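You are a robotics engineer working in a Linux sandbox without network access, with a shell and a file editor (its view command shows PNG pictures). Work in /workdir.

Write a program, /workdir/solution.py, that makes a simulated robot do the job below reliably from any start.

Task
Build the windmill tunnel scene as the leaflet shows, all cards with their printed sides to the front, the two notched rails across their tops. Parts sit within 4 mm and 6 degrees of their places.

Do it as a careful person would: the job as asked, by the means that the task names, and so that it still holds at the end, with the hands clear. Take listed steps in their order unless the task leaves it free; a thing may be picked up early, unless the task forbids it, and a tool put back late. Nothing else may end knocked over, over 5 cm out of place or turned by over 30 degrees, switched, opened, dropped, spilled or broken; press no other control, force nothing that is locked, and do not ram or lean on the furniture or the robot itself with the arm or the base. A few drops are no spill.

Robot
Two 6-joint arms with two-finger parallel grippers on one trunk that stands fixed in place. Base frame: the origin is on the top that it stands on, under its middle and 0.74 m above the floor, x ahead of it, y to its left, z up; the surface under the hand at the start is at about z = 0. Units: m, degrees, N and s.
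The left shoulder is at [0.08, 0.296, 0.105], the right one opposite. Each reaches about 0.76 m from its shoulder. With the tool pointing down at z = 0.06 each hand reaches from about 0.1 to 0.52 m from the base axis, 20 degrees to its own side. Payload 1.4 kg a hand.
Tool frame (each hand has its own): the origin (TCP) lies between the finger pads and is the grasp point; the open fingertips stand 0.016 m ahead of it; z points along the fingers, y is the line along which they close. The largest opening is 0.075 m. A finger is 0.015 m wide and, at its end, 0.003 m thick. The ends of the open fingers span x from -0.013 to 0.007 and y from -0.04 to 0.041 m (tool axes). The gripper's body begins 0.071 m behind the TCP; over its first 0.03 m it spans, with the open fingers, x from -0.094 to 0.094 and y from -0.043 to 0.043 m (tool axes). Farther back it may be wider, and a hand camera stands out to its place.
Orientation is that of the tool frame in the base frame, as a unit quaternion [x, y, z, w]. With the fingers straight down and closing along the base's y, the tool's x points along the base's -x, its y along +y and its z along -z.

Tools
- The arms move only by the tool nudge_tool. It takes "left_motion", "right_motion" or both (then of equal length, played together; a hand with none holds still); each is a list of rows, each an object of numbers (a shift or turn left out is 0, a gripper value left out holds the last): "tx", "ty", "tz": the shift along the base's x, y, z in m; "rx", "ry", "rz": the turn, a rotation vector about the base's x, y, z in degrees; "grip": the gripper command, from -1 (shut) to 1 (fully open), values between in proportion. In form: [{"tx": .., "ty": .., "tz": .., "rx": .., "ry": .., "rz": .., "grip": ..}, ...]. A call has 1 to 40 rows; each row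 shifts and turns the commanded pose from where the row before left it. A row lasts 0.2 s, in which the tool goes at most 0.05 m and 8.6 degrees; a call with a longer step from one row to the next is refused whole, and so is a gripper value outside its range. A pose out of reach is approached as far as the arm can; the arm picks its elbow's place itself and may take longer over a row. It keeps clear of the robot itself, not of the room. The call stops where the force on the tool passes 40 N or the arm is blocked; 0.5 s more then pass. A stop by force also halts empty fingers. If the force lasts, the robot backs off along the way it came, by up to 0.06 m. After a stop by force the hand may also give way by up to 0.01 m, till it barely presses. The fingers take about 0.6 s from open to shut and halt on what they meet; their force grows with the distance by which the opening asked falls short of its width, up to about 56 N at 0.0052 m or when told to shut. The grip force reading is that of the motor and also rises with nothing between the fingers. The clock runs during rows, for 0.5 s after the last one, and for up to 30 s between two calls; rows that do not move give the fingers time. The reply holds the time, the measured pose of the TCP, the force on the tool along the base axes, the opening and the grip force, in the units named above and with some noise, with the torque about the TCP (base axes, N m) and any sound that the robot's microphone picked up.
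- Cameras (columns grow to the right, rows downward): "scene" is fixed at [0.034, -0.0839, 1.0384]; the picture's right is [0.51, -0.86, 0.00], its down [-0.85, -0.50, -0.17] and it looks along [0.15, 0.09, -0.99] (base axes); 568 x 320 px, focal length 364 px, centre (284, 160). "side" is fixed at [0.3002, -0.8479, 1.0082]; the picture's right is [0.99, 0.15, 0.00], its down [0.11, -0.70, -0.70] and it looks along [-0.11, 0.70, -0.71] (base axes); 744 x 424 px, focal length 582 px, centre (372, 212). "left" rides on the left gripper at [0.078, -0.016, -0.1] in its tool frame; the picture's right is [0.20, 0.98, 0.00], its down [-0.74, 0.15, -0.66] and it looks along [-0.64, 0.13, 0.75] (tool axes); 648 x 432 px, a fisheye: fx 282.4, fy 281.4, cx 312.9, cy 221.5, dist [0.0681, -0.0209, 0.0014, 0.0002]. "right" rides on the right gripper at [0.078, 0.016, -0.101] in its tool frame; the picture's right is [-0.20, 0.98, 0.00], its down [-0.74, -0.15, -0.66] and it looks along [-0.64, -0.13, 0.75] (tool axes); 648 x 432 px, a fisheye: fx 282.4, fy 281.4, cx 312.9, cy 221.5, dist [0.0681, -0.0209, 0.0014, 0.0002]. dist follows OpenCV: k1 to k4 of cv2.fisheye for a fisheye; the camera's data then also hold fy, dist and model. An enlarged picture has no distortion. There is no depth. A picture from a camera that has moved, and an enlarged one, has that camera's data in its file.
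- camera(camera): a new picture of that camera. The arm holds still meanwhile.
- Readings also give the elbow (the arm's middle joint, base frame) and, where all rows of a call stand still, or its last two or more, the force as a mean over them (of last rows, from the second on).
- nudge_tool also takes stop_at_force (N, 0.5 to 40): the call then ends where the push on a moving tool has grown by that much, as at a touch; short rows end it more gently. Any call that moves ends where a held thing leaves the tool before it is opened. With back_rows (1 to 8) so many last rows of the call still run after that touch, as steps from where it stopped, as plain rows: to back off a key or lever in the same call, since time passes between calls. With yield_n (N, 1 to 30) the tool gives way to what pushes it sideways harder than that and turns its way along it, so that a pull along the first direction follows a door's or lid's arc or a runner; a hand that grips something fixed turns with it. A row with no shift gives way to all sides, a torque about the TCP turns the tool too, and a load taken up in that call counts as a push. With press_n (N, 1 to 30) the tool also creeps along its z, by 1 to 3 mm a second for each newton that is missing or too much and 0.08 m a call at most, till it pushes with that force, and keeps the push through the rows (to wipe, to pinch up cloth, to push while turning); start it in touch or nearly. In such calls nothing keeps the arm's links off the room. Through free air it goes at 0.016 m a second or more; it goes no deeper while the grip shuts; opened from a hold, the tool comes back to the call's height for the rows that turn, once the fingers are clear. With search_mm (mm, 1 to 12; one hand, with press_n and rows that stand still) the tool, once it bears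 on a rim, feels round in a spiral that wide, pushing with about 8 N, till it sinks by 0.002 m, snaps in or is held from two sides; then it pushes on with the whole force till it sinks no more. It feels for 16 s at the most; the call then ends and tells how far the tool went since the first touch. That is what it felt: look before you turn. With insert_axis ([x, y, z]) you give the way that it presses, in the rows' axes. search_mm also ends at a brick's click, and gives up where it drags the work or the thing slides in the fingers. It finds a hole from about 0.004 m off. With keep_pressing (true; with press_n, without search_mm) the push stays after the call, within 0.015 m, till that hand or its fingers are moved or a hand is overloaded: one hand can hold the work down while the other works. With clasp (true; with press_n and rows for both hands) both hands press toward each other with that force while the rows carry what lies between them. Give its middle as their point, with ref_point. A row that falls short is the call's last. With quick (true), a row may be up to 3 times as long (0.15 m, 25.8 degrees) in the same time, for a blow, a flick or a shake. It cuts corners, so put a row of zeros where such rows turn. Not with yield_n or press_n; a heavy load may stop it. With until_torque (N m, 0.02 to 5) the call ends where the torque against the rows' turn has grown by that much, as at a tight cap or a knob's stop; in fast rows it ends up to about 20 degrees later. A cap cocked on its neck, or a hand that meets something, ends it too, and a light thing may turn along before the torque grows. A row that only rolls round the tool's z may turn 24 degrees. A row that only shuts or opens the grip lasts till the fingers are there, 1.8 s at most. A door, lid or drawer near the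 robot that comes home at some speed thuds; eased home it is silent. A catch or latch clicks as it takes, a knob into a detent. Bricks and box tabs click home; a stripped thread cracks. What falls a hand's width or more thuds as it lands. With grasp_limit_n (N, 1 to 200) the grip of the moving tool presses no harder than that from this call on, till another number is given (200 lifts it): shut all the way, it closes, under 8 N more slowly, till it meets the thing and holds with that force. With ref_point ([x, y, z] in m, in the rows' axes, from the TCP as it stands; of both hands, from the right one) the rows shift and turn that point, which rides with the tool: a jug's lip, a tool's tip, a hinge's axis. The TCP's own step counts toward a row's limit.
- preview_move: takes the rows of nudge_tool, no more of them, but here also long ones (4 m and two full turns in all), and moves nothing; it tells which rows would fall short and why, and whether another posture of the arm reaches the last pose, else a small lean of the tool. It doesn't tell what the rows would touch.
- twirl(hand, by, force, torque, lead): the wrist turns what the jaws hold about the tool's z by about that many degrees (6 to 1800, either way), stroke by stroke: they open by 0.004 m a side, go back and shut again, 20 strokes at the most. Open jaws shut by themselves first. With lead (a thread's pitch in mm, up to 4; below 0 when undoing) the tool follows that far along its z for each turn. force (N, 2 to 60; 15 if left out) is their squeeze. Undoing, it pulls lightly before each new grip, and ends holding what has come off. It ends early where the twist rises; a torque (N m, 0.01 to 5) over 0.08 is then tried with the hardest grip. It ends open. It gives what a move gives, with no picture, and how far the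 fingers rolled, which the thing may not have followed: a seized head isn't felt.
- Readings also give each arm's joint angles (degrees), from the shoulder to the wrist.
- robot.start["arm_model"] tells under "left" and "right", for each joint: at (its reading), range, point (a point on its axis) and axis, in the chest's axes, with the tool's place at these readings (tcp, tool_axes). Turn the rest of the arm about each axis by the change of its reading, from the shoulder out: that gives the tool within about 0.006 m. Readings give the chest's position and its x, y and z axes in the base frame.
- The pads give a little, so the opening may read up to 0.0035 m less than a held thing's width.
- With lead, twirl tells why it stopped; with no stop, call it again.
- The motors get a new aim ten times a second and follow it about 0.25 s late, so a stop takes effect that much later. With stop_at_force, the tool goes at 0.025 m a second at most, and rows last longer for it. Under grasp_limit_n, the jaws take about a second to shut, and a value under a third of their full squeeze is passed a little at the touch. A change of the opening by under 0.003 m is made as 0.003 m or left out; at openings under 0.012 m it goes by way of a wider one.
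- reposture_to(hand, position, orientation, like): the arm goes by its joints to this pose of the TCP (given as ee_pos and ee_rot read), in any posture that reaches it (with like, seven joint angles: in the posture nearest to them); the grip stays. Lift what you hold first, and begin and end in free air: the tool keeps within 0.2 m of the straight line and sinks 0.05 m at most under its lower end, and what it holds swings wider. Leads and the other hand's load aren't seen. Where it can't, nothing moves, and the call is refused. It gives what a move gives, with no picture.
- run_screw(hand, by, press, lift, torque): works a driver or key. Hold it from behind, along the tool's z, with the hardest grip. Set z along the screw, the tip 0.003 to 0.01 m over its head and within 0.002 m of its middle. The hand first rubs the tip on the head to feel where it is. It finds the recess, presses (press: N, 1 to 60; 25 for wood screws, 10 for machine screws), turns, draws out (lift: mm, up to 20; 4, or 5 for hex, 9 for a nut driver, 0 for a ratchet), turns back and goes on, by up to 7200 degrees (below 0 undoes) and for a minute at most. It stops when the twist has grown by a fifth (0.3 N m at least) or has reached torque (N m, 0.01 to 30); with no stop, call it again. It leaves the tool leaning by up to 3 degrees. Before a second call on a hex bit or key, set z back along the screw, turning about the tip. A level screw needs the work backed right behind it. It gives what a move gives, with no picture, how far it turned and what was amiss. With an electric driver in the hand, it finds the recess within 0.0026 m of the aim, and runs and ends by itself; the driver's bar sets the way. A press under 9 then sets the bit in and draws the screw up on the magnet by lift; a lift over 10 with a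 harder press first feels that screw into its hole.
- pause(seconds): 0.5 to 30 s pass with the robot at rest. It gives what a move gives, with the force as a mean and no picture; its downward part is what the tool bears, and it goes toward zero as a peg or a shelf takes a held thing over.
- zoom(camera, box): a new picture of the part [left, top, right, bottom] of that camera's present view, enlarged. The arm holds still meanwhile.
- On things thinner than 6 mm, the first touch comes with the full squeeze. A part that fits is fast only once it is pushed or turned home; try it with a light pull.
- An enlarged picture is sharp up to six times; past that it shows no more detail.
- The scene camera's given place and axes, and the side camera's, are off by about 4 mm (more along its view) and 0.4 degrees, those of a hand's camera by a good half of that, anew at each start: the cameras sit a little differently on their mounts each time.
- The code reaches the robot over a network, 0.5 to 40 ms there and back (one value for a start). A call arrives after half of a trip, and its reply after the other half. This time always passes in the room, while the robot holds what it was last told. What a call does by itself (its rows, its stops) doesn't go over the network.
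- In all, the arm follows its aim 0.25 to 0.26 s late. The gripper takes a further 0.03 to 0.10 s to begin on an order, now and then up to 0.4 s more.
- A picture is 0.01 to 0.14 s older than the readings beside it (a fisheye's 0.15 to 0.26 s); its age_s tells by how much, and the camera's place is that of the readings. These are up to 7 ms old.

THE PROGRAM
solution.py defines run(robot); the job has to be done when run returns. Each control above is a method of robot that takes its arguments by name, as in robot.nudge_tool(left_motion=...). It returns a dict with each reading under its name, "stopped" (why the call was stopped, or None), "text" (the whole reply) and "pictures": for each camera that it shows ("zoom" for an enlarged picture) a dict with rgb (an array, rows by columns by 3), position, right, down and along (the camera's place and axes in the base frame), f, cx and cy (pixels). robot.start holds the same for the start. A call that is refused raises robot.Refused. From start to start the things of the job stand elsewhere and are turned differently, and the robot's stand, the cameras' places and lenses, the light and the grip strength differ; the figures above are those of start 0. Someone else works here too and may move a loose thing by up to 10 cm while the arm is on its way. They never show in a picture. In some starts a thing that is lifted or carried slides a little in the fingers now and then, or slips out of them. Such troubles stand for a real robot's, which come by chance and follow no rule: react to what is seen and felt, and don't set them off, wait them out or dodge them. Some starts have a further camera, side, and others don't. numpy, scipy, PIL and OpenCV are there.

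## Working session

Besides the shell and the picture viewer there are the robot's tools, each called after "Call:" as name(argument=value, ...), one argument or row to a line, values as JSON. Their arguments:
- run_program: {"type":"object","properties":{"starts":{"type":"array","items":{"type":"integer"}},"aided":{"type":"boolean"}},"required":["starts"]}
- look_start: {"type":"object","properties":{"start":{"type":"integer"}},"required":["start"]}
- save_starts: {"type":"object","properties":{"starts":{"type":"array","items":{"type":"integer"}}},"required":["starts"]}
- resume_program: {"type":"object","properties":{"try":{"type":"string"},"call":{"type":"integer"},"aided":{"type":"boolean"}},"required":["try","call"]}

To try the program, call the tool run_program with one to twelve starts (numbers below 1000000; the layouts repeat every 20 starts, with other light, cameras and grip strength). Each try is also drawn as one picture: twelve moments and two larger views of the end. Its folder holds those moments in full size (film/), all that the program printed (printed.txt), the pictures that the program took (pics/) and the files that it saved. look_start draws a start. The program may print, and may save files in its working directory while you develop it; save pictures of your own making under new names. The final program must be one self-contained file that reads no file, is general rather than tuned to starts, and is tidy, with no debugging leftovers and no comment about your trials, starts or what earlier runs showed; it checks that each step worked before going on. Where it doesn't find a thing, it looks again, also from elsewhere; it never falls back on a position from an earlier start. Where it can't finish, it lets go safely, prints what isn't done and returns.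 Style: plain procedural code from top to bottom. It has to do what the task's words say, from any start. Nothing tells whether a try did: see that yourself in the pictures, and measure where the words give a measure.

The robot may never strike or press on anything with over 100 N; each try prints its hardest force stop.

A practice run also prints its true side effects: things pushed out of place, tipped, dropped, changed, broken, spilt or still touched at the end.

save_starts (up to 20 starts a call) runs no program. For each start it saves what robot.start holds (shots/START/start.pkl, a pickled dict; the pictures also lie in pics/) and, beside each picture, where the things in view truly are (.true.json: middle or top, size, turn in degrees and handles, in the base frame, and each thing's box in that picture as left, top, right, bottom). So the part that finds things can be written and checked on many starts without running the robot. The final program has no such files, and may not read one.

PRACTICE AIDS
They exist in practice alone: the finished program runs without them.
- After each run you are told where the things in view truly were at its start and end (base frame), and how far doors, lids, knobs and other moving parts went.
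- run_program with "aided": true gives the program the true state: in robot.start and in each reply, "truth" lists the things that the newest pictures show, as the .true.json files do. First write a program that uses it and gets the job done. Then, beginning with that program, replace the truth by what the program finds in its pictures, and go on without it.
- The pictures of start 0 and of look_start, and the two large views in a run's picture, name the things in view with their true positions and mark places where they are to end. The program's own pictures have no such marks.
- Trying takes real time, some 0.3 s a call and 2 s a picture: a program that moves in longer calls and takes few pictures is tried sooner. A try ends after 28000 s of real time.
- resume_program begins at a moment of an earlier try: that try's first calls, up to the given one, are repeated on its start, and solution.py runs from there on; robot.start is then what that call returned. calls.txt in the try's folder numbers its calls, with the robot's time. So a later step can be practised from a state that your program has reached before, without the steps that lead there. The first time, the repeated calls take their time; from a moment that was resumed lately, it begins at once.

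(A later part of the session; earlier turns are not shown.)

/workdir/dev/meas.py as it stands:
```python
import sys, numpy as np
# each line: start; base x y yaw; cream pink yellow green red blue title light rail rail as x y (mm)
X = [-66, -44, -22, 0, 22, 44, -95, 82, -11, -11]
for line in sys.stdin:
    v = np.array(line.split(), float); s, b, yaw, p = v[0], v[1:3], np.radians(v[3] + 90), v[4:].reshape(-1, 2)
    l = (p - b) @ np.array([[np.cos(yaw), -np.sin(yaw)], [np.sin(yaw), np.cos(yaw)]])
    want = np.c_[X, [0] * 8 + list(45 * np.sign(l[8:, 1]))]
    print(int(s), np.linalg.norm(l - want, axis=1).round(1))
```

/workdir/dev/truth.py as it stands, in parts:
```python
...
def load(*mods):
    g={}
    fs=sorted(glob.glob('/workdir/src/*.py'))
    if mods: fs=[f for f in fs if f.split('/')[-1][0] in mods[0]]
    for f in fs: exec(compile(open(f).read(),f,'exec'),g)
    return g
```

View /workdir/runs/039_start138/film.png

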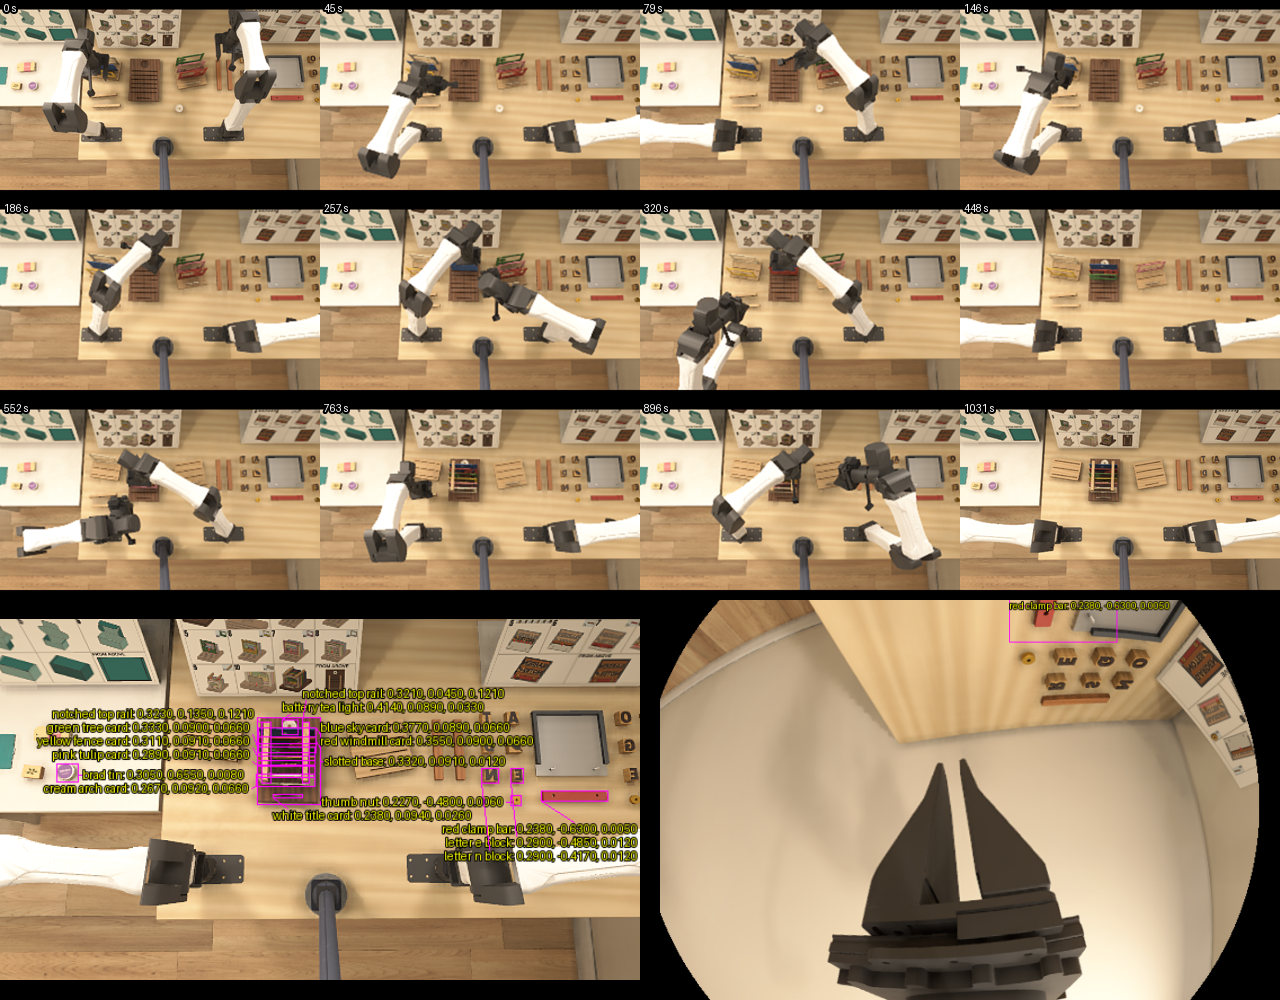

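Call:
run_program(
  starts=[161,224,165,166,167,149,150,151,157,159,500017,731009],
)

```text
start 161: the program ran to its end; ended at 1127 s after 831 calls; force stops 0; side effects: none; picture: runs/040_start161/film.png
truly, at the start (base frame, m): slotted base middle [0.325, 0.128, 0.012], turned -94.0 degrees; cream arch card middle [0.416, 0.345, 0.063], turned -107.0 degrees; pink tulip card middle [0.395, -0.088, 0.063], turned -101.0 degrees; yellow fence card middle [0.347, 0.366, 0.063], turned -107.0 degrees; green tree card middle [0.43, -0.095, 0.063], turned -101.0 degrees; red windmill card middle [0.359, -0.081, 0.063], turned -101.0 degrees; blue sky card middle [0.381, 0.356, 0.063], turned -107.0 degrees; white title card middle [0.322, -0.074, 0.023], turned -101.0 degrees; battery tea light middle [0.086, 0.083, 0.018], turned -95.0 degrees; notched top rail middle [0.165, 0.32, 0.012], turned -16.0 degrees; notched top rail middle [0.262, 0.303, 0.012], turned 172.0 degrees; letter t block middle [0.39, -0.367, 0.012], turned -90.0 degrees; spacing stick middle [0.31, -0.295, 0.007], turned 0.0 degrees; spacing stick middle [0.31, -0.24, 0.007], turned 0.0 degrees; letter d block middle [0.315, -0.367, 0.012], turned -90.0 degrees; letter a block middle [0.39, -0.435, 0.012], turned -90.0 degrees
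truly, at the end (base frame, m): slotted base middle [0.325, 0.128, 0.012], turned -94.0 degrees; cream arch card middle [0.259, 0.132, 0.066], turned -94.0 degrees; pink tulip card middle [0.281, 0.131, 0.066], turned -94.0 degrees; yellow fence card middle [0.303, 0.13, 0.066], turned -94.0 degrees; green tree card middle [0.325, 0.128, 0.066], turned -94.0 degrees; red windmill card middle [0.347, 0.127, 0.066], turned -93.0 degrees; blue sky card middle [0.369, 0.125, 0.066], turned -94.0 degrees; white title card middle [0.23, 0.134, 0.026], turned -94.0 degrees; battery tea light middle [0.406, 0.123, 0.033], turned 161.0 degrees; notched top rail middle [0.311, 0.084, 0.121], turned -94.0 degrees; notched top rail middle [0.317, 0.174, 0.121], turned -94.0 degrees; red clamp bar middle [0.188, -0.58, 0.005], turned -90.0 degrees; thumb nut middle [0.177, -0.43, 0.006], turned 90.0 degrees; letter e block middle [0.24, -0.435, 0.012], turned -90.0 degrees; brad tin middle [0.255, 0.705, 0.008], turned -80.0 degrees; letter n block middle [0.24, -0.367, 0.012], turned -90.0 degrees
Setback: the rail 2 has slipped out of the hand
The scene is built.

start 224: the simulator could not run this start; take another

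start 165: the program ran to its end; ended at 940 s after 694 calls; force stops 0; side effects: none; picture: runs/040_start165/film.png
truly, at the start (base frame, m): slotted base middle [0.31, 0.044, 0.012], turned -80.0 degrees; cream arch card middle [0.42, 0.244, 0.063], turned -91.0 degrees; pink tulip card middle [0.335, -0.151, 0.063], turned -84.0 degrees; yellow fence card middle [0.344, 0.245, 0.063], turned -91.0 degrees; green tree card middle [0.371, -0.148, 0.063], turned -84.0 degrees; red windmill card middle [0.299, -0.155, 0.063], turned -84.0 degrees; blue sky card middle [0.38, 0.244, 0.063], turned -91.0 degrees; white title card middle [0.262, -0.158, 0.023], turned -84.0 degrees; battery tea light middle [0.102, -0.01, 0.018], turned -165.0 degrees; notched top rail middle [0.185, 0.259, 0.012], turned 7.0 degrees; notched top rail middle [0.236, 0.221, 0.012], turned -5.0 degrees; card rack middle [0.382, 0.244, 0.01], turned -91.0 degrees; spacing stick middle [0.31, -0.34, 0.007], turned 0.0 degrees; spacing stick middle [0.31, -0.395, 0.007], turned 0.0 degrees; card rack middle [0.316, -0.153, 0.01], turned -84.0 degrees; letter t block middle [0.39, -0.467, 0.012], turned -90.0 degrees
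truly, at the end (base frame, m): slotted base middle [0.31, 0.044, 0.012], turned -80.0 degrees; cream arch card middle [0.245, 0.033, 0.066], turned -80.0 degrees; pink tulip card middle [0.267, 0.036, 0.066], turned -80.0 degrees; yellow fence card middle [0.288, 0.04, 0.066], turned -80.0 degrees; green tree card middle [0.31, 0.044, 0.066], turned -80.0 degrees; red windmill card middle [0.331, 0.048, 0.066], turned -80.0 degrees; blue sky card middle [0.353, 0.052, 0.066], turned -80.0 degrees; white title card middle [0.216, 0.028, 0.026], turned -80.0 degrees; battery tea light middle [0.39, 0.058, 0.033], turned 4.0 degrees; notched top rail middle [0.307, -0.002, 0.121], turned -80.0 degrees; notched top rail middle [0.292, 0.086, 0.121], turned 100.0 degrees; thumb nut middle [0.177, -0.53, 0.006], turned 90.0 degrees; letter e block middle [0.24, -0.535, 0.012], turned -90.0 degrees; red clamp bar middle [0.188, -0.68, 0.005], turned -90.0 degrees; letter n block middle [0.24, -0.467, 0.012], turned -90.0 degrees; brad tin middle [0.255, 0.605, 0.008], turned -80.0 degrees
The scene is built.

start 166: the program ran to its end; ended at 912 s after 678 calls; force stops 0; side effects: none; picture: runs/040_start166/film.png
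truly, at the start (base frame, m): slotted base middle [0.281, 0.136, 0.012], turned -90.0 degrees; cream arch card middle [0.38, 0.351, 0.063], turned -80.0 degrees; pink tulip card middle [0.319, -0.073, 0.063], turned -117.0 degrees; yellow fence card middle [0.309, 0.339, 0.063], turned -80.0 degrees; green tree card middle [0.351, -0.089, 0.063], turned -117.0 degrees; red windmill card middle [0.287, -0.057, 0.063], turned -117.0 degrees; blue sky card middle [0.345, 0.345, 0.063], turned -80.0 degrees; white title card middle [0.253, -0.04, 0.023], turned -117.0 degrees; battery tea light middle [0.09, 0.066, 0.018], turned -139.0 degrees; notched top rail middle [0.169, 0.305, 0.012], turned 9.0 degrees; notched top rail middle [0.228, 0.317, 0.012], turned 3.0 degrees; letter t block middle [0.39, -0.367, 0.012], turned -90.0 degrees; card rack middle [0.346, 0.345, 0.01], turned -80.0 degrees; spacing stick middle [0.31, -0.295, 0.007], turned 0.0 degrees; spacing stick middle [0.31, -0.24, 0.007], turned 0.0 degrees; letter d block middle [0.315, -0.367, 0.012], turned -90.0 degrees
truly, at the end (base frame, m): slotted base middle [0.281, 0.136, 0.012], turned -90.0 degrees; cream arch card middle [0.215, 0.136, 0.066], turned -90.0 degrees; pink tulip card middle [0.237, 0.136, 0.066], turned -90.0 degrees; yellow fence card middle [0.259, 0.136, 0.066], turned -90.0 degrees; green tree card middle [0.281, 0.136, 0.066], turned -90.0 degrees; red windmill card middle [0.303, 0.136, 0.066], turned -90.0 degrees; blue sky card middle [0.325, 0.135, 0.066], turned -90.0 degrees; white title card middle [0.186, 0.136, 0.026], turned -90.0 degrees; battery tea light middle [0.362, 0.136, 0.033], turned -39.0 degrees; notched top rail middle [0.27, 0.09, 0.121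], turned -90.0 degrees; notched top rail middle [0.27, 0.18, 0.121], turned 89.0 degrees; red clamp bar middle [0.188, -0.58, 0.005], turned -90.0 degrees; letter e block middle [0.24, -0.435, 0.012], turned -90.0 degrees; brad tin middle [0.255, 0.705, 0.008], turned -80.0 degrees; type chase middle [0.325, -0.58, 0.013], turned -90.0 degrees; letter n block middle [0.24, -0.367, 0.012], turned -90.0 degrees
The scene is built.

start 167: the simulator could not run this start; take another

start 149: the program ran to its end; ended at 946 s after 711 calls; force stops 0; side effects: none; picture: runs/040_start149/film.png
truly, at the start (base frame, m): slotted base middle [0.346, 0.104, 0.012], turned -85.0 degrees; cream arch card middle [0.438, 0.314, 0.063], turned -90.0 degrees; pink tulip card middle [0.42, -0.151, 0.063], turned -104.0 degrees; yellow fence card middle [0.366, 0.314, 0.063], turned -90.0 degrees; green tree card middle [0.455, -0.16, 0.063], turned -104.0 degrees; red windmill card middle [0.385, -0.143, 0.063], turned -104.0 degrees; blue sky card middle [0.402, 0.314, 0.063], turned -90.0 degrees; white title card middle [0.349, -0.134, 0.023], turned -104.0 degrees; battery tea light middle [0.275, -0.078, 0.018], turned -104.0 degrees; notched top rail middle [0.18, 0.263, 0.012], turned -26.0 degrees; notched top rail middle [0.263, 0.307, 0.012], turned 2.0 degrees; spacing stick middle [0.36, -0.29, 0.007], turned 0.0 degrees; spacing stick middle [0.36, -0.345, 0.007], turned 0.0 degrees; card rack middle [0.404, 0.314, 0.01], turned -90.0 degrees; letter d block middle [0.365, -0.417, 0.012], turned -90.0 degrees; letter t block middle [0.44, -0.417, 0.012], turned -90.0 degrees
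truly, at the end (base frame, m): slotted base middle [0.346, 0.104, 0.012], turned -85.0 degrees; cream arch card middle [0.28, 0.099, 0.066], turned -85.0 degrees; pink tulip card middle [0.302, 0.101, 0.066], turned -85.0 degrees; yellow fence card middle [0.324, 0.102, 0.066], turned -86.0 degrees; green tree card middle [0.346, 0.104, 0.066], turned -85.0 degrees; red windmill card middle [0.368, 0.105, 0.066], turned -85.0 degrees; blue sky card middle [0.39, 0.107, 0.066], turned -85.0 degrees; white title card middle [0.252, 0.097, 0.026], turned -85.0 degrees; battery tea light middle [0.427, 0.11, 0.033], turned 142.0 degrees; notched top rail middle [0.339, 0.058, 0.121], turned -85.0 degrees; notched top rail middle [0.331, 0.147, 0.121], turned 94.0 degrees; red clamp bar middle [0.238, -0.63, 0.005], turned -90.0 degrees; thumb nut middle [0.227, -0.48, 0.006], turned 90.0 degrees; letter e block middle [0.29, -0.485, 0.012], turned -90.0 degrees; brad tin middle [0.305, 0.655, 0.008], turned -80.0 degrees; letter n block middle [0.29, -0.417, 0.012], turned -90.0 degrees
The scene is built.

start 150: the program ran to its end; ended at 1021 s after 748 calls; force stops 0; side effects: none; picture: runs/040_start150/film.png
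truly, at the start (base frame, m): slotted base middle [0.389, 0.079, 0.012], turned -87.0 degrees; cream arch card middle [0.483, 0.263, 0.063], turned -89.0 degrees; pink tulip card middle [0.374, -0.117, 0.063], turned -72.0 degrees; yellow fence card middle [0.412, 0.262, 0.063], turned -89.0 degrees; green tree card middle [0.408, -0.105, 0.063], turned -72.0 degrees; red windmill card middle [0.34, -0.128, 0.063], turned -72.0 degrees; blue sky card middle [0.448, 0.263, 0.063], turned -89.0 degrees; white title card middle [0.304, -0.139, 0.023], turned -72.0 degrees; battery tea light middle [0.143, 0.001, 0.018], turned -44.0 degrees; notched top rail middle [0.227, 0.219, 0.012], turned -9.0 degrees; notched top rail middle [0.333, 0.256, 0.012], turned 22.0 degrees; spacing stick middle [0.36, -0.29, 0.007], turned 0.0 degrees; spacing stick middle [0.36, -0.345, 0.007], turned 0.0 degrees; card rack middle [0.449, 0.263, 0.01], turned -89.0 degrees; letter d block middle [0.365, -0.417, 0.012], turned -90.0 degrees; letter t block middle [0.44, -0.417, 0.012], turned -90.0 degrees
truly, at the end (base frame, m): slotted base middle [0.389, 0.079, 0.012], turned -87.0 degrees; cream arch card middle [0.323, 0.076, 0.066], turned -87.0 degrees; pink tulip card middle [0.345, 0.077, 0.066], turned -87.0 degrees; yellow fence card middle [0.367, 0.078, 0.066], turned -87.0 degrees; green tree card middle [0.389, 0.079, 0.066], turned -87.0 degrees; red windmill card middle [0.411, 0.08, 0.066], turned -87.0 degrees; blue sky card middle [0.433, 0.081, 0.066], turned -87.0 degrees; white title card middle [0.294, 0.075, 0.026], turned -87.0 degrees; battery tea light middle [0.47, 0.084, 0.033], turned -81.0 degrees; notched top rail middle [0.381, 0.033, 0.121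], turned 93.0 degrees; notched top rail middle [0.376, 0.123, 0.121], turned 93.0 degrees; red clamp bar middle [0.238, -0.63, 0.005], turned -90.0 degrees; thumb nut middle [0.227, -0.48, 0.006], turned 90.0 degrees; brad tin middle [0.305, 0.655, 0.008], turned -80.0 degrees; letter e block middle [0.29, -0.485, 0.012], turned -90.0 degrees; fern stamp middle [0.305, 0.74, 0.009], turned -96.0 degrees
Setback: the light isn't all the way home
The scene is built.

start 151: the program ran to its end; ended at 1024 s after 778 calls; force stops 0; side effects: none; picture: runs/040_start151/film.png
truly, at the start (base frame, m): slotted base middle [0.339, 0.054, 0.012], turned -93.0 degrees; cream arch card middle [0.405, 0.238, 0.063], turned -97.0 degrees; pink tulip card middle [0.3, -0.197, 0.063], turned -86.0 degrees; yellow fence card middle [0.338, 0.247, 0.063], turned -97.0 degrees; green tree card middle [0.336, -0.194, 0.063], turned -86.0 degrees; red windmill card middle [0.264, -0.199, 0.063], turned -86.0 degrees; blue sky card middle [0.369, 0.243, 0.063], turned -97.0 degrees; white title card middle [0.227, -0.201, 0.023], turned -86.0 degrees; battery tea light middle [0.166, -0.203, 0.018], turned 153.0 degrees; notched top rail middle [0.114, 0.166, 0.012], turned -1.0 degrees; notched top rail middle [0.158, 0.219, 0.012], turned -10.0 degrees; card rack middle [0.371, 0.243, 0.01], turned -97.0 degrees; spacing stick middle [0.31, -0.34, 0.007], turned 0.0 degrees; spacing stick middle [0.31, -0.395, 0.007], turned 0.0 degrees; card rack middle [0.281, -0.198, 0.01], turned -86.0 degrees; letter t block middle [0.39, -0.467, 0.012], turned -90.0 degrees
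truly, at the end (base frame, m): slotted base middle [0.339, 0.054, 0.012], turned -93.0 degrees; cream arch card middle [0.274, 0.057, 0.066], turned -93.0 degrees; pink tulip card middle [0.296, 0.056, 0.066], turned -93.0 degrees; yellow fence card middle [0.318, 0.054, 0.066], turned -93.0 degrees; green tree card middle [0.34, 0.053, 0.066], turned -93.0 degrees; red windmill card middle [0.362, 0.052, 0.066], turned -93.0 degrees; blue sky card middle [0.384, 0.051, 0.066], turned -93.0 degrees; white title card middle [0.245, 0.059, 0.026], turned -93.0 degrees; battery tea light middle [0.421, 0.049, 0.033], turned -169.0 degrees; notched top rail middle [0.326, 0.009, 0.121], turned -93.0 degrees; notched top rail middle [0.331, 0.098, 0.121], turned 87.0 degrees; thumb nut middle [0.177, -0.53, 0.006], turned 90.0 degrees; brad tin middle [0.255, 0.605, 0.008], turned -80.0 degrees; red clamp bar middle [0.188, -0.68, 0.005], turned -90.0 degrees; letter e block middle [0.24, -0.535, 0.012], turned -90.0 degrees; fern stamp middle [0.255, 0.69, 0.009], turned -96.0 degrees
Setback: the light isn't all the way home
The scene is built.

start 157: the program ran to its end; ended at 1255 s after 914 calls; force stops 0; side effects: none; picture: runs/040_start157/film.png
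truly, at the start (base frame, m): slotted base middle [0.405, 0.097, 0.012], turned 94.0 degrees; cream arch card middle [0.492, 0.288, 0.063], turned -97.0 degrees; pink tulip card middle [0.384, -0.095, 0.063], turned -61.0 degrees; yellow fence card middle [0.42, 0.296, 0.063], turned -97.0 degrees; green tree card middle [0.415, -0.078, 0.063], turned -61.0 degrees; red windmill card middle [0.353, -0.113, 0.063], turned -61.0 degrees; blue sky card middle [0.456, 0.292, 0.063], turned -97.0 degrees; white title card middle [0.32, -0.131, 0.023], turned -61.0 degrees; battery tea light middle [0.171, 0.101, 0.018], turned 24.0 degrees; notched top rail middle [0.239, 0.213, 0.012], turned -20.0 degrees; notched top rail middle [0.352, 0.287, 0.012], turned -18.0 degrees; spacing stick middle [0.36, -0.29, 0.007], turned 0.0 degrees; spacing stick middle [0.36, -0.345, 0.007], turned 0.0 degrees; card rack middle [0.458, 0.292, 0.01], turned -97.0 degrees; letter d block middle [0.365, -0.417, 0.012], turned -90.0 degrees; letter t block middle [0.44, -0.417, 0.012], turned -90.0 degrees
truly, at the end (base frame, m): slotted base middle [0.405, 0.097, 0.012], turned 94.0 degrees; cream arch card middle [0.471, 0.1, 0.066], turned 93.0 degrees; pink tulip card middle [0.45, 0.099, 0.066], turned 94.0 degrees; yellow fence card middle [0.428, 0.098, 0.066], turned 93.0 degrees; green tree card middle [0.406, 0.097, 0.066], turned 94.0 degrees; red windmill card middle [0.384, 0.095, 0.066], turned 94.0 degrees; blue sky card middle [0.362, 0.093, 0.066], turned 94.0 degrees; white title card middle [0.5, 0.103, 0.026], turned 94.0 degrees; battery tea light middle [0.324, 0.092, 0.033], turned -13.0 degrees; notched top rail middle [0.419, 0.052, 0.121], turned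 93.0 degrees; notched top rail middle [0.414, 0.142, 0.121], turned -87.0 degrees; red clamp bar middle [0.238, -0.63, 0.005], turned -90.0 degrees; thumb nut middle [0.227, -0.48, 0.006], turned 90.0 degrees; letter e block middle [0.29, -0.485, 0.012], turned -90.0 degrees; brad tin middle [0.305, 0.655, 0.008], turned -80.0 degrees; letter n block middle [0.29, -0.417, 0.012], turned -90.0 degrees
The scene is built.

start 159: the program ran to its end; ended at 929 s after 660 calls; force stops 0; side effects: none; picture: runs/040_start159/film.png
truly, at the start (base frame, m): slotted base middle [0.338, 0.151, 0.012], turned -96.0 degrees; cream arch card middle [0.407, 0.335, 0.063], turned -104.0 degrees; pink tulip card middle [0.384, -0.048, 0.063], turned -104.0 degrees; yellow fence card middle [0.337, 0.353, 0.063], turned -104.0 degrees; green tree card middle [0.419, -0.057, 0.063], turned -104.0 degrees; red windmill card middle [0.349, -0.039, 0.063], turned -104.0 degrees; blue sky card middle [0.372, 0.344, 0.063], turned -104.0 degrees; white title card middle [0.312, -0.03, 0.023], turned -104.0 degrees; battery tea light middle [0.153, -0.022, 0.018], turned -109.0 degrees; notched top rail middle [0.173, 0.25, 0.012], turned -169.0 degrees; notched top rail middle [0.249, 0.323, 0.012], turned 24.0 degrees; letter t block middle [0.39, -0.367, 0.012], turned -90.0 degrees; spacing stick middle [0.31, -0.295, 0.007], turned 0.0 degrees; spacing stick middle [0.31, -0.24, 0.007], turned 0.0 degrees; letter d block middle [0.315, -0.367, 0.012], turned -90.0 degrees; letter a block middle [0.39, -0.435, 0.012], turned -90.0 degrees
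truly, at the end (base frame, m): slotted base middle [0.338, 0.151, 0.012], turned -96.0 degrees; cream arch card middle [0.273, 0.158, 0.066], turned -96.0 degrees; pink tulip card middle [0.295, 0.155, 0.066], turned -96.0 degrees; yellow fence card middle [0.317, 0.154, 0.066], turned -96.0 degrees; green tree card middle [0.339, 0.15, 0.066], turned -96.0 degrees; red windmill card middle [0.36, 0.149, 0.066], turned -96.0 degrees; blue sky card middle [0.382, 0.146, 0.066], turned -96.0 degrees; white title card middle [0.244, 0.161, 0.026], turned -96.0 degrees; battery tea light middle [0.419, 0.142, 0.033], turned -95.0 degrees; notched top rail middle [0.323, 0.107, 0.121], turned -96.0 degrees; notched top rail middle [0.333, 0.197, 0.121], turned 84.0 degrees; red clamp bar middle [0.188, -0.58, 0.005], turned -90.0 degrees; thumb nut middle [0.177, -0.43, 0.006], turned 90.0 degrees; letter e block middle [0.24, -0.435, 0.012], turned -90.0 degrees; brad tin middle [0.255, 0.705, 0.008], turned -80.0 degrees; letter n block middle [0.24, -0.367, 0.012], turned -90.0 degrees
The scene is built.

start 500017: the program ran to its end; ended at 1213 s after 869 calls; force stops 0; side effects: none; picture: runs/040_start500017/film.png
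truly, at the start (base frame, m): slotted base middle [0.405, 0.097, 0.012], turned 94.0 degrees; cream arch card middle [0.492, 0.288, 0.063], turned -97.0 degrees; pink tulip card middle [0.384, -0.095, 0.063], turned -61.0 degrees; yellow fence card middle [0.42, 0.296, 0.063], turned -97.0 degrees; green tree card middle [0.415, -0.078, 0.063], turned -61.0 degrees; red windmill card middle [0.353, -0.113, 0.063], turned -61.0 degrees; blue sky card middle [0.456, 0.292, 0.063], turned -97.0 degrees; white title card middle [0.32, -0.131, 0.023], turned -61.0 degrees; battery tea light middle [0.171, 0.101, 0.018], turned 24.0 degrees; notched top rail middle [0.239, 0.213, 0.012], turned -20.0 degrees; notched top rail middle [0.352, 0.287, 0.012], turned -18.0 degrees; spacing stick middle [0.36, -0.29, 0.007], turned 0.0 degrees; spacing stick middle [0.36, -0.345, 0.007], turned 0.0 degrees; card rack middle [0.458, 0.292, 0.01], turned -97.0 degrees; letter d block middle [0.365, -0.417, 0.012], turned -90.0 degrees; letter t block middle [0.44, -0.417, 0.012], turned -90.0 degrees
truly, at the end (base frame, m): slotted base middle [0.405, 0.097, 0.012], turned 94.0 degrees; cream arch card middle [0.471, 0.1, 0.066], turned 94.0 degrees; pink tulip card middle [0.449, 0.099, 0.066], turned 94.0 degrees; yellow fence card middle [0.428, 0.098, 0.066], turned 94.0 degrees; green tree card middle [0.405, 0.096, 0.066], turned 94.0 degrees; red windmill card middle [0.384, 0.095, 0.066], turned 94.0 degrees; blue sky card middle [0.362, 0.093, 0.066], turned 94.0 degrees; white title card middle [0.5, 0.103, 0.026], turned 94.0 degrees; battery tea light middle [0.325, 0.092, 0.033], turned 9.0 degrees; notched top rail middle [0.42, 0.052, 0.121], turned 94.0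 degrees; notched top rail middle [0.413, 0.142, 0.121], turned -86.0 degrees; red clamp bar middle [0.238, -0.63, 0.005], turned -90.0 degrees; thumb nut middle [0.227, -0.48, 0.006], turned 90.0 degrees; letter e block middle [0.29, -0.485, 0.012], turned -90.0 degrees; brad tin middle [0.305, 0.655, 0.008], turned -80.0 degrees; letter n block middle [0.29, -0.417, 0.012], turned -90.0 degrees
The scene is built.

start 731009: the program ran to its end; ended at 952 s after 747 calls; force stops 0; side effects: none; picture: runs/040_start731009/film.png
truly, at the start (base frame, m): slotted base middle [0.346, 0.104, 0.012], turned -85.0 degrees; cream arch card middle [0.438, 0.314, 0.063], turned -90.0 degrees; pink tulip card middle [0.42, -0.151, 0.063], turned -104.0 degrees; yellow fence card middle [0.366, 0.314, 0.063], turned -90.0 degrees; green tree card middle [0.455, -0.16, 0.063], turned -104.0 degrees; red windmill card middle [0.385, -0.143, 0.063], turned -104.0 degrees; blue sky card middle [0.402, 0.314, 0.063], turned -90.0 degrees; white title card middle [0.349, -0.134, 0.023], turned -104.0 degrees; battery tea light middle [0.275, -0.078, 0.018], turned -104.0 degrees; notched top rail middle [0.18, 0.263, 0.012], turned -26.0 degrees; notched top rail middle [0.263, 0.307, 0.012], turned 2.0 degrees; spacing stick middle [0.36, -0.29, 0.007], turned 0.0 degrees; spacing stick middle [0.36, -0.345, 0.007], turned 0.0 degrees; card rack middle [0.404, 0.314, 0.01], turned -90.0 degrees; letter d block middle [0.365, -0.417, 0.012], turned -90.0 degrees; letter t block middle [0.44, -0.417, 0.012], turned -90.0 degrees
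truly, at the end (base frame, m): slotted base middle [0.346, 0.104, 0.012], turned -85.0 degrees; cream arch card middle [0.28, 0.098, 0.066], turned -85.0 degrees; pink tulip card middle [0.302, 0.1, 0.066], turned -85.0 degrees; yellow fence card middle [0.324, 0.102, 0.066], turned -85.0 degrees; green tree card middle [0.346, 0.104, 0.066], turned -86.0 degrees; red windmill card middle [0.368, 0.105, 0.066], turned -85.0 degrees; blue sky card middle [0.39, 0.107, 0.066], turned -85.0 degrees; white title card middle [0.252, 0.097, 0.026], turned -85.0 degrees; battery tea light middle [0.427, 0.11, 0.033], turned 141.0 degrees; notched top rail middle [0.339, 0.058, 0.121], turned -86.0 degrees; notched top rail middle [0.332, 0.147, 0.121], turned 94.0 degrees; red clamp bar middle [0.238, -0.63, 0.005], turned -90.0 degrees; brad tin middle [0.305, 0.655, 0.008], turned -80.0 degrees; fern stamp middle [0.305, 0.74, 0.009], turned -96.0 degrees; type chase middle [0.375, -0.63, 0.013], turned -90.0 degrees; letter d block middle [0.365, -0.417, 0.012], turned -90.0 degrees
The scene is built.
```

```bash
cd /workdir
python3 dev/meas.py <<'EOF'
161 325 128 -94 259 132 281 131 303 130 325 128 347 127 369 125 230 134 406 123 311 84 317 174
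165 310 44 -80 245 33 267 36 288 40 310 44 331 48 353 52 216 28 390 58 307 -2 292 86
166 281 136 -90 215 136 237 136 259 136 281 136 303 136 325 135 186 136 362 136 270 90 270 180
149 346 104 -85 280 99 302 101 324 102 346 104 368 105 390 107 252 97 427 110 339 58 331 147
150 389 79 -87 323 76 345 77 367 78 389 79 411 80 433 81 294 75 470 84 381 33 376 123
151 339 54 -93 274 57 296 56 318 54 340 53 362 52 384 51 245 59 421 49 326 9 331 98
157 405 97 94 471 100 450 99 428 98 406 97 384 95 362 93 500 103 324 92 419 52 414 142
159 338 151 -96 273 158 295 155 317 154 339 150 360 149 382 146 244 161 419 142 323 107 333 197
500017 405 97 94 471 100 449 99 428 98 405 96 384 95 362 93 500 103 325 92 420 52 413 142
731009 346 104 -85 280 98 302 100 324 102 346 104 368 105 390 107 252 97 427 110 339 58 332 147
EOF
ls -d runs/040* runs/*start107 runs/*start141 2>&1; ls -la runs/040_start224 runs/040_start167 2>&1 | head -20; ls -d runs/* | awk -F'start' '$2%20==7 || $2%20==4' | tr '\n' ' '; free -m | head -2
```

```text
161 [0.6 0.1 0.5 0.  0.5 0.1 0.7 1.1 0.2 0.4]
165 [0.5 0.5 0.4 0.  0.7 0.5 0.7 0.8 0.2 0.8]
166 [0. 0. 0. 0. 0. 1. 0. 1. 1. 1.]
149 [0.8 0.9 0.1 0.  0.9 0.9 1.4 1.3 0.2 0.9]
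150 [0.5 0.3 0.2 0.  0.2 0.3 1.  1.1 0.8 0.5]
151 [1.  1.  1.5 1.4 1.3 1.3 0.9 0.7 0.7 1.6]
157 [1.6 1.5 1.2 1.  1.1 1.3 0.7 1.1 0.9 1.3]
159 [0.6 1.  1.1 1.4 0.3 0.5 0.5 0.7 0.8 1.2]
500017 [1.6 1.1 1.2 1.  1.1 1.3 0.7 1.9 1.2 0.7]
731009 [0.4 0.2 0.1 0.  0.9 0.9 1.4 1.3 0.2 1.2]
ls: cannot access 'runs/*start107': No such file or directory
ls: cannot access 'runs/*start141': No such file or directory
runs/040_start149
runs/040_start150
runs/040_start151
runs/040_start157
runs/040_start159
runs/040_start161
runs/040_start165
runs/040_start166
runs/040_start500017
runs/040_start731009
ls: cannot access 'runs/040_start224': No such file or directory
ls: cannot access 'runs/040_start167': No such file or directory
runs/016_start24 runs/017_start27 runs/020_start44 runs/020_start47 runs/023_start64 runs/024_start64 runs/024_start67 runs/026_start84 runs/026_start87 runs/027_start104 runs/028_start127 runs/029_start127 runs/030_start124 runs/030_start147 runs/031_start124 runs/032_start124 runs/033_start124 runs/034_start124 runs/034_start64 runs/034_start7 runs/035_start144 runs/035_start164 runs/035_start184 runs/035_start204 runs/035_start244 runs/035_start304                total        used        free      shared  buff/cache   available
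Mem:            3984         435        3101          13         734        3548
```

Call:
run_program(
  starts=[224,167,107,141],
)

```text
start 224: the simulator could not run this start; take another

start 167: the simulator could not run this start; take another

start 107: the simulator could not run this start; take another

start 141: the simulator could not run this start; take another
```

Call:
save_starts(
  starts=[224,167,107,141],
)

```text
start 224: the simulator could not run this start; take another
start 167: the simulator could not run this start; take another
start 107: the simulator could not run this start; take another
start 141: the simulator could not run this start; take another
```

Call:
run_program(
  starts=[264,187,207,284],
)

```text
start 264: the program ran to its end; ended at 922 s after 677 calls; force stops 0; side effects: none; picture: runs/043_start264/film.png
truly, at the start (base frame, m): slotted base middle [0.321, 0.136, 0.012], turned -83.0 degrees; cream arch card middle [0.434, 0.36, 0.063], turned -93.0 degrees; pink tulip card middle [0.361, -0.087, 0.063], turned -86.0 degrees; yellow fence card middle [0.363, 0.364, 0.063], turned -93.0 degrees; green tree card middle [0.397, -0.084, 0.063], turned -86.0 degrees; red windmill card middle [0.325, -0.09, 0.063], turned -86.0 degrees; blue sky card middle [0.399, 0.362, 0.063], turned -93.0 degrees; white title card middle [0.288, -0.092, 0.023], turned -86.0 degrees; battery tea light middle [0.133, 0.023, 0.018], turned 49.0 degrees; notched top rail middle [0.145, 0.288, 0.012], turned -17.0 degrees; notched top rail middle [0.24, 0.323, 0.012], turned 35.0 degrees; spacing stick middle [0.36, -0.295, 0.007], turned 0.0 degrees; spacing stick middle [0.36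, -0.24, 0.007], turned 0.0 degrees; letter d block middle [0.365, -0.367, 0.012], turned -90.0 degrees; letter t block middle [0.44, -0.367, 0.012], turned -90.0 degrees; letter n block middle [0.29, -0.367, 0.012], turned -90.0 degrees
truly, at the end (base frame, m): slotted base middle [0.321, 0.136, 0.012], turned -83.0 degrees; cream arch card middle [0.256, 0.128, 0.066], turned -83.0 degrees; pink tulip card middle [0.277, 0.13, 0.066], turned -83.0 degrees; yellow fence card middle [0.299, 0.133, 0.066], turned -83.0 degrees; green tree card middle [0.321, 0.136, 0.066], turned -83.0 degrees; red windmill card middle [0.343, 0.139, 0.066], turned -83.0 degrees; blue sky card middle [0.365, 0.141, 0.066], turned -83.0 degrees; white title card middle [0.227, 0.123, 0.026], turned -83.0 degrees; battery tea light middle [0.402, 0.146, 0.033], turned -143.0 degrees; notched top rail middle [0.316, 0.09, 0.121], turned 97.0 degrees; notched top rail middle [0.305, 0.179, 0.121], turned 97.0 degrees; red clamp bar middle [0.238, -0.58, 0.005], turned -90.0 degrees; thumb nut middle [0.227, -0.43, 0.006], turned 90.0 degrees; brad tin middle [0.305, 0.705, 0.008], turned -80.0 degrees; letter e block middle [0.29, -0.435, 0.012], turned -90.0 degrees; fern stamp middle [0.305, 0.79, 0.009], turned -96.0 degrees
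The scene is built.

start 187: the program ran to its end; ended at 1436 s after 1116 calls; force stops 0; side effects: none; picture: runs/043_start187/film.png
truly, at the start (base frame, m): slotted base middle [0.331, 0.051, 0.012], turned 83.0 degrees; cream arch card middle [0.423, 0.245, 0.063], turned -94.0 degrees; pink tulip card middle [0.369, -0.177, 0.063], turned -112.0 degrees; yellow fence card middle [0.348, 0.25, 0.063], turned -94.0 degrees; green tree card middle [0.403, -0.19, 0.063], turned -112.0 degrees; red windmill card middle [0.336, -0.163, 0.063], turned -112.0 degrees; blue sky card middle [0.382, 0.247, 0.063], turned -94.0 degrees; white title card middle [0.301, -0.149, 0.023], turned -112.0 degrees; battery tea light middle [0.154, 0.115, 0.018], turned 16.0 degrees; notched top rail middle [0.195, 0.232, 0.012], turned -13.0 degrees; notched top rail middle [0.28, 0.223, 0.012], turned 16.0 degrees; card rack middle [0.384, 0.247, 0.01], turned -94.0 degrees; spacing stick middle [0.31, -0.34, 0.007], turned 0.0 degrees; spacing stick middle [0.31, -0.395, 0.007], turned 0.0 degrees; card rack middle [0.351, -0.169, 0.01], turned -112.0 degrees; letter t block middle [0.39, -0.467, 0.012], turned -90.0 degrees
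truly, at the end (base frame, m): slotted base middle [0.331, 0.051, 0.012], turned 83.0 degrees; cream arch card middle [0.397, 0.042, 0.066], turned 83.0 degrees; pink tulip card middle [0.375, 0.045, 0.066], turned 83.0 degrees; yellow fence card middle [0.353, 0.047, 0.066], turned 83.0 degrees; green tree card middle [0.332, 0.05, 0.066], turned 83.0 degrees; red windmill card middle [0.31, 0.053, 0.066], turned 83.0 degrees; blue sky card middle [0.288, 0.055, 0.066], turned 83.0 degrees; white title card middle [0.425, 0.039, 0.026], turned 83.0 degrees; battery tea light middle [0.251, 0.061, 0.033], turned -51.0 degrees; notched top rail middle [0.337, 0.004, 0.121], turned 83.0 degrees; notched top rail middle [0.348, 0.093, 0.121], turned 83.0 degrees; thumb nut middle [0.177, -0.53, 0.006], turned 90.0 degrees; brad tin middle [0.255, 0.605, 0.008], turned -80.0 degrees; red clamp bar middle [0.188, -0.68, 0.005], turned -90.0 degrees; letter e block middle [0.24, -0.535, 0.012], turned -90.0 degrees; fern stamp middle [0.255, 0.69, 0.009], turned -96.0 degrees
The scene is built.

start 207: the program ran to its end; ended at 1207 s after 739 calls; force stops 0; side effects: none; picture: runs/043_start207/film.png
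truly, at the start (base frame, m): slotted base middle [0.331, 0.051, 0.012], turned 83.0 degrees; cream arch card middle [0.423, 0.245, 0.063], turned -94.0 degrees; pink tulip card middle [0.369, -0.177, 0.063], turned -112.0 degrees; yellow fence card middle [0.348, 0.25, 0.063], turned -94.0 degrees; green tree card middle [0.403, -0.19, 0.063], turned -112.0 degrees; red windmill card middle [0.336, -0.163, 0.063], turned -112.0 degrees; blue sky card middle [0.382, 0.247, 0.063], turned -94.0 degrees; white title card middle [0.301, -0.149, 0.023], turned -112.0 degrees; battery tea light middle [0.154, 0.115, 0.018], turned 16.0 degrees; notched top rail middle [0.195, 0.232, 0.012], turned -13.0 degrees; notched top rail middle [0.28, 0.223, 0.012], turned 16.0 degrees; card rack middle [0.384, 0.247, 0.01], turned -94.0 degrees; spacing stick middle [0.31, -0.34, 0.007], turned 0.0 degrees; spacing stick middle [0.31, -0.395, 0.007], turned 0.0 degrees; card rack middle [0.351, -0.169, 0.01], turned -112.0 degrees; letter t block middle [0.39, -0.467, 0.012], turned -90.0 degrees
truly, at the end (base frame, m): slotted base middle [0.331, 0.051, 0.012], turned 83.0 degrees; cream arch card middle [0.423, 0.245, 0.063], turned -94.0 degrees; pink tulip card middle [0.292, 0.255, 0.02], turned -93.0 degrees; yellow fence card middle [0.353, 0.047, 0.066], turned 83.0 degrees; green tree card middle [0.331, 0.051, 0.066], turned 83.0 degrees; red windmill card middle [0.31, 0.053, 0.066], turned 83.0 degrees; blue sky card middle [0.288, 0.055, 0.066], turned 83.0 degrees; white title card middle [0.301, -0.149, 0.023], turned -112.0 degrees; battery tea light middle [0.251, 0.061, 0.033], turned -31.0 degrees; notched top rail middle [0.195, 0.232, 0.012], turned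 -13.0 degrees; notched top rail middle [0.28, 0.223, 0.012], turned 16.0 degrees; thumb nut middle [0.177, -0.53, 0.006], turned 90.0 degrees; red clamp bar middle [0.188, -0.68, 0.005], turned -90.0 degrees; brad tin middle [0.255, 0.605, 0.008], turned -80.0 degrees; letter e block middle [0.24, -0.535, 0.012], turned -90.0 degrees; letter n block middle [0.24, -0.467, 0.012], turned -90.0 degrees
Setback: the pink has slipped out of the hand
Setback: the pink isn't where it was
Setback: the rack 1 isn't where it was
Setback: the rack 1 can't be found
Setback: the rack 1 can't be found
Setback: the rack 1 can't be found
Setback: the rack 1 can't be found
Stopped: too many setbacks
Not in place: pink, cream, rail 1, rail 2, title

start 284: the program ran to its end; ended at 946 s after 673 calls; force stops 0; side effects: none; picture: runs/043_start284/film.png
truly, at the start (base frame, m): slotted base middle [0.321, 0.136, 0.012], turned -83.0 degrees; cream arch card middle [0.434, 0.36, 0.063], turned -93.0 degrees; pink tulip card middle [0.361, -0.087, 0.063], turned -86.0 degrees; yellow fence card middle [0.363, 0.364, 0.063], turned -93.0 degrees; green tree card middle [0.397, -0.084, 0.063], turned -86.0 degrees; red windmill card middle [0.325, -0.09, 0.063], turned -86.0 degrees; blue sky card middle [0.399, 0.362, 0.063], turned -93.0 degrees; white title card middle [0.288, -0.092, 0.023], turned -86.0 degrees; battery tea light middle [0.133, 0.023, 0.018], turned 49.0 degrees; notched top rail middle [0.145, 0.288, 0.012], turned -17.0 degrees; notched top rail middle [0.24, 0.323, 0.012], turned 35.0 degrees; spacing stick middle [0.36, -0.295, 0.007], turned 0.0 degrees; spacing stick middle [0.36, -0.24, 0.007], turned 0.0 degrees; letter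 d block middle [0.365, -0.367, 0.012], turned -90.0 degrees; letter t block middle [0.44, -0.367, 0.012], turned -90.0 degrees; letter n block middle [0.29, -0.367, 0.012], turned -90.0 degrees
truly, at the end (base frame, m): slotted base middle [0.321, 0.136, 0.012], turned -83.0 degrees; cream arch card middle [0.256, 0.128, 0.066], turned -83.0 degrees; pink tulip card middle [0.277, 0.131, 0.066], turned -83.0 degrees; yellow fence card middle [0.299, 0.133, 0.066], turned -83.0 degrees; green tree card middle [0.321, 0.136, 0.066], turned -83.0 degrees; red windmill card middle [0.343, 0.139, 0.066], turned -83.0 degrees; blue sky card middle [0.364, 0.142, 0.066], turned -83.0 degrees; white title card middle [0.227, 0.123, 0.026], turned -83.0 degrees; battery tea light middle [0.402, 0.146, 0.033], turned 177.0 degrees; notched top rail middle [0.316, 0.09, 0.121], turned 98.0 degrees; notched top rail middle [0.304, 0.179, 0.121], turned 98.0 degrees; red clamp bar middle [0.238, -0.58, 0.005], turned -90.0 degrees; thumb nut middle [0.227, -0.43, 0.006], turned 90.0 degrees; brad tin middle [0.305, 0.705, 0.008], turned -80.0 degrees; letter e block middle [0.29, -0.435, 0.012], turned -90.0 degrees; fern stamp middle [0.305, 0.79, 0.009], turned -96.0 degrees
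The scene is built.
```

```bash
cd /workdir && cmp solution.py dev/solution_039.py && echo same; sed -n 1,32p solution.py; grep -nEi "open\(|pickle|truth|debug|imwrite|note\(|trace|start [0-9]|trial|TODO" solution.py; grep -n "print(" solution.py
```

```text
same
"""Builds the windmill tunnel scene: tea light, six scene cards, two rails, title card.

The scene camera finds the parts roughly. A hand camera then fits the parts' known shapes to its
picture, which steers every grasp and every insertion and shows afterwards whether it worked.
Lengths are in metres and angles in radians; a pose is a 4 x 4 matrix.
"""
from contextlib import suppress

import cv2
import numpy as np
from scipy.optimize import least_squares, linear_sum_assignment
from scipy.spatial import ConvexHull
from scipy.spatial.transform import Rotation

MM = 0.001
DEG = np.pi / 180
X, Y, Z = np.eye(3)


# ---------------------------------------------------------------- poses

def shift(x=0.0, y=0.0, z=0.0):
    T = np.eye(4)
    T[:3, 3] = x, y, z
    return T


def turn(axis, angle, about=(0, 0, 0)):
    """Turn about a unit axis through a point; an array of angles gives an array of poses."""
    a = np.asarray(angle, float)[..., None, None]
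    K = np.array([[0, -axis[2], axis[1]], [axis[2], 0, -axis[0]], [-axis[1], axis[0], 0]])
    T = np.zeros(a.shape[:-2] + (4, 4))
1937:            print("Setback:", trouble)
1983:        print("Stopped:", trouble)
1987:    print("Not in place: " + ", ".join(steps_left(cell)) if steps_left(cell) else "The scene is built.")
```

```bash
cd /workdir
awk '$1>470 {k=$4; if (k==p && (k=="zoom"||k=="preview_move"||k=="nudge_tool")) {n++; next}; if (n) printf "(+%d) ", n; n=0; p=k; printf "%s:%s ", $1, substr($4,1,1)}' runs/043_start207/calls.txt | cut -c1-900; echo; cd runs/043_start207/pics; python3 - <<'EOF'
import glob,json
fs=sorted(glob.glob('*_zoom.json'),key=lambda f:int(f.split('_')[0]))
print([(int(f.split('_')[0]),'s' if json.load(open(f))['position'][2]>0.9 else 'h') for f in fs if 520<int(f.split('_')[0])<700])
EOF
```

```text
471:n (+8) 480:z (+1) 482:n (+8) 491:z 492:n (+21) 514:z 515:n 516:z 517:n 518:p (+7) 526:n 527:z 528:n (+16) 545:z (+1) 547:n (+7) 555:z 556:n (+20) 577:z 578:n (+1) 580:p (+7) 588:n 589:z 590:n (+19) 610:z (+5) 616:p (+7) 624:n 625:z 626:n 627:z (+5) 633:p (+7) 641:n 642:z 643:n 644:z (+5) 650:n 651:z 652:n (+1) 654:z 655:n (+1) 657:z 658:n (+1) 660:z 661:n (+1) 663:z 664:n (+1) 666:z 667:n 668:z (+5) 674:n 675:z 676:n (+1) 678:z 679:n (+1) 681:z 682:n (+1) 684:z 685:n (+1) 687:z 688:n (+1) 690:z 691:n 692:z (+5) 698:n 699:z 700:n (+1) 702:z 703:n (+1) 705:z 706:n (+1) 708:z 709:n (+1) 711:z 712:n (+1) 714:z 715:n 716:z (+5) 722:n 723:z 724:n (+1) 726:z 727:n (+1) 729:z 730:n (+1) 732:z 733:n (+1) 735:z 736:n (+1) 738:z 739:n 

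[(521, 'h'), (522, 'h'), (533, 'h'), (556, 'h'), (558, 'h'), (570, 'h'), (588, 'h'), (589, 'h'), (599, 'h'), (621, 'h'), (634, 'h'), (655, 's'), (656, 's'), (657, 's'), (658, 's'), (659, 's'), (660, 's'), (671, 'h'), (673, 's'), (674, 's'), (675, 's'), (676, 's'), (677, 's'), (678, 's'), (688, 'h'), (690, 's'), (691, 's'), (692, 's'), (693, 's'), (694, 's'), (695, 's'), (698, 'h')]
```

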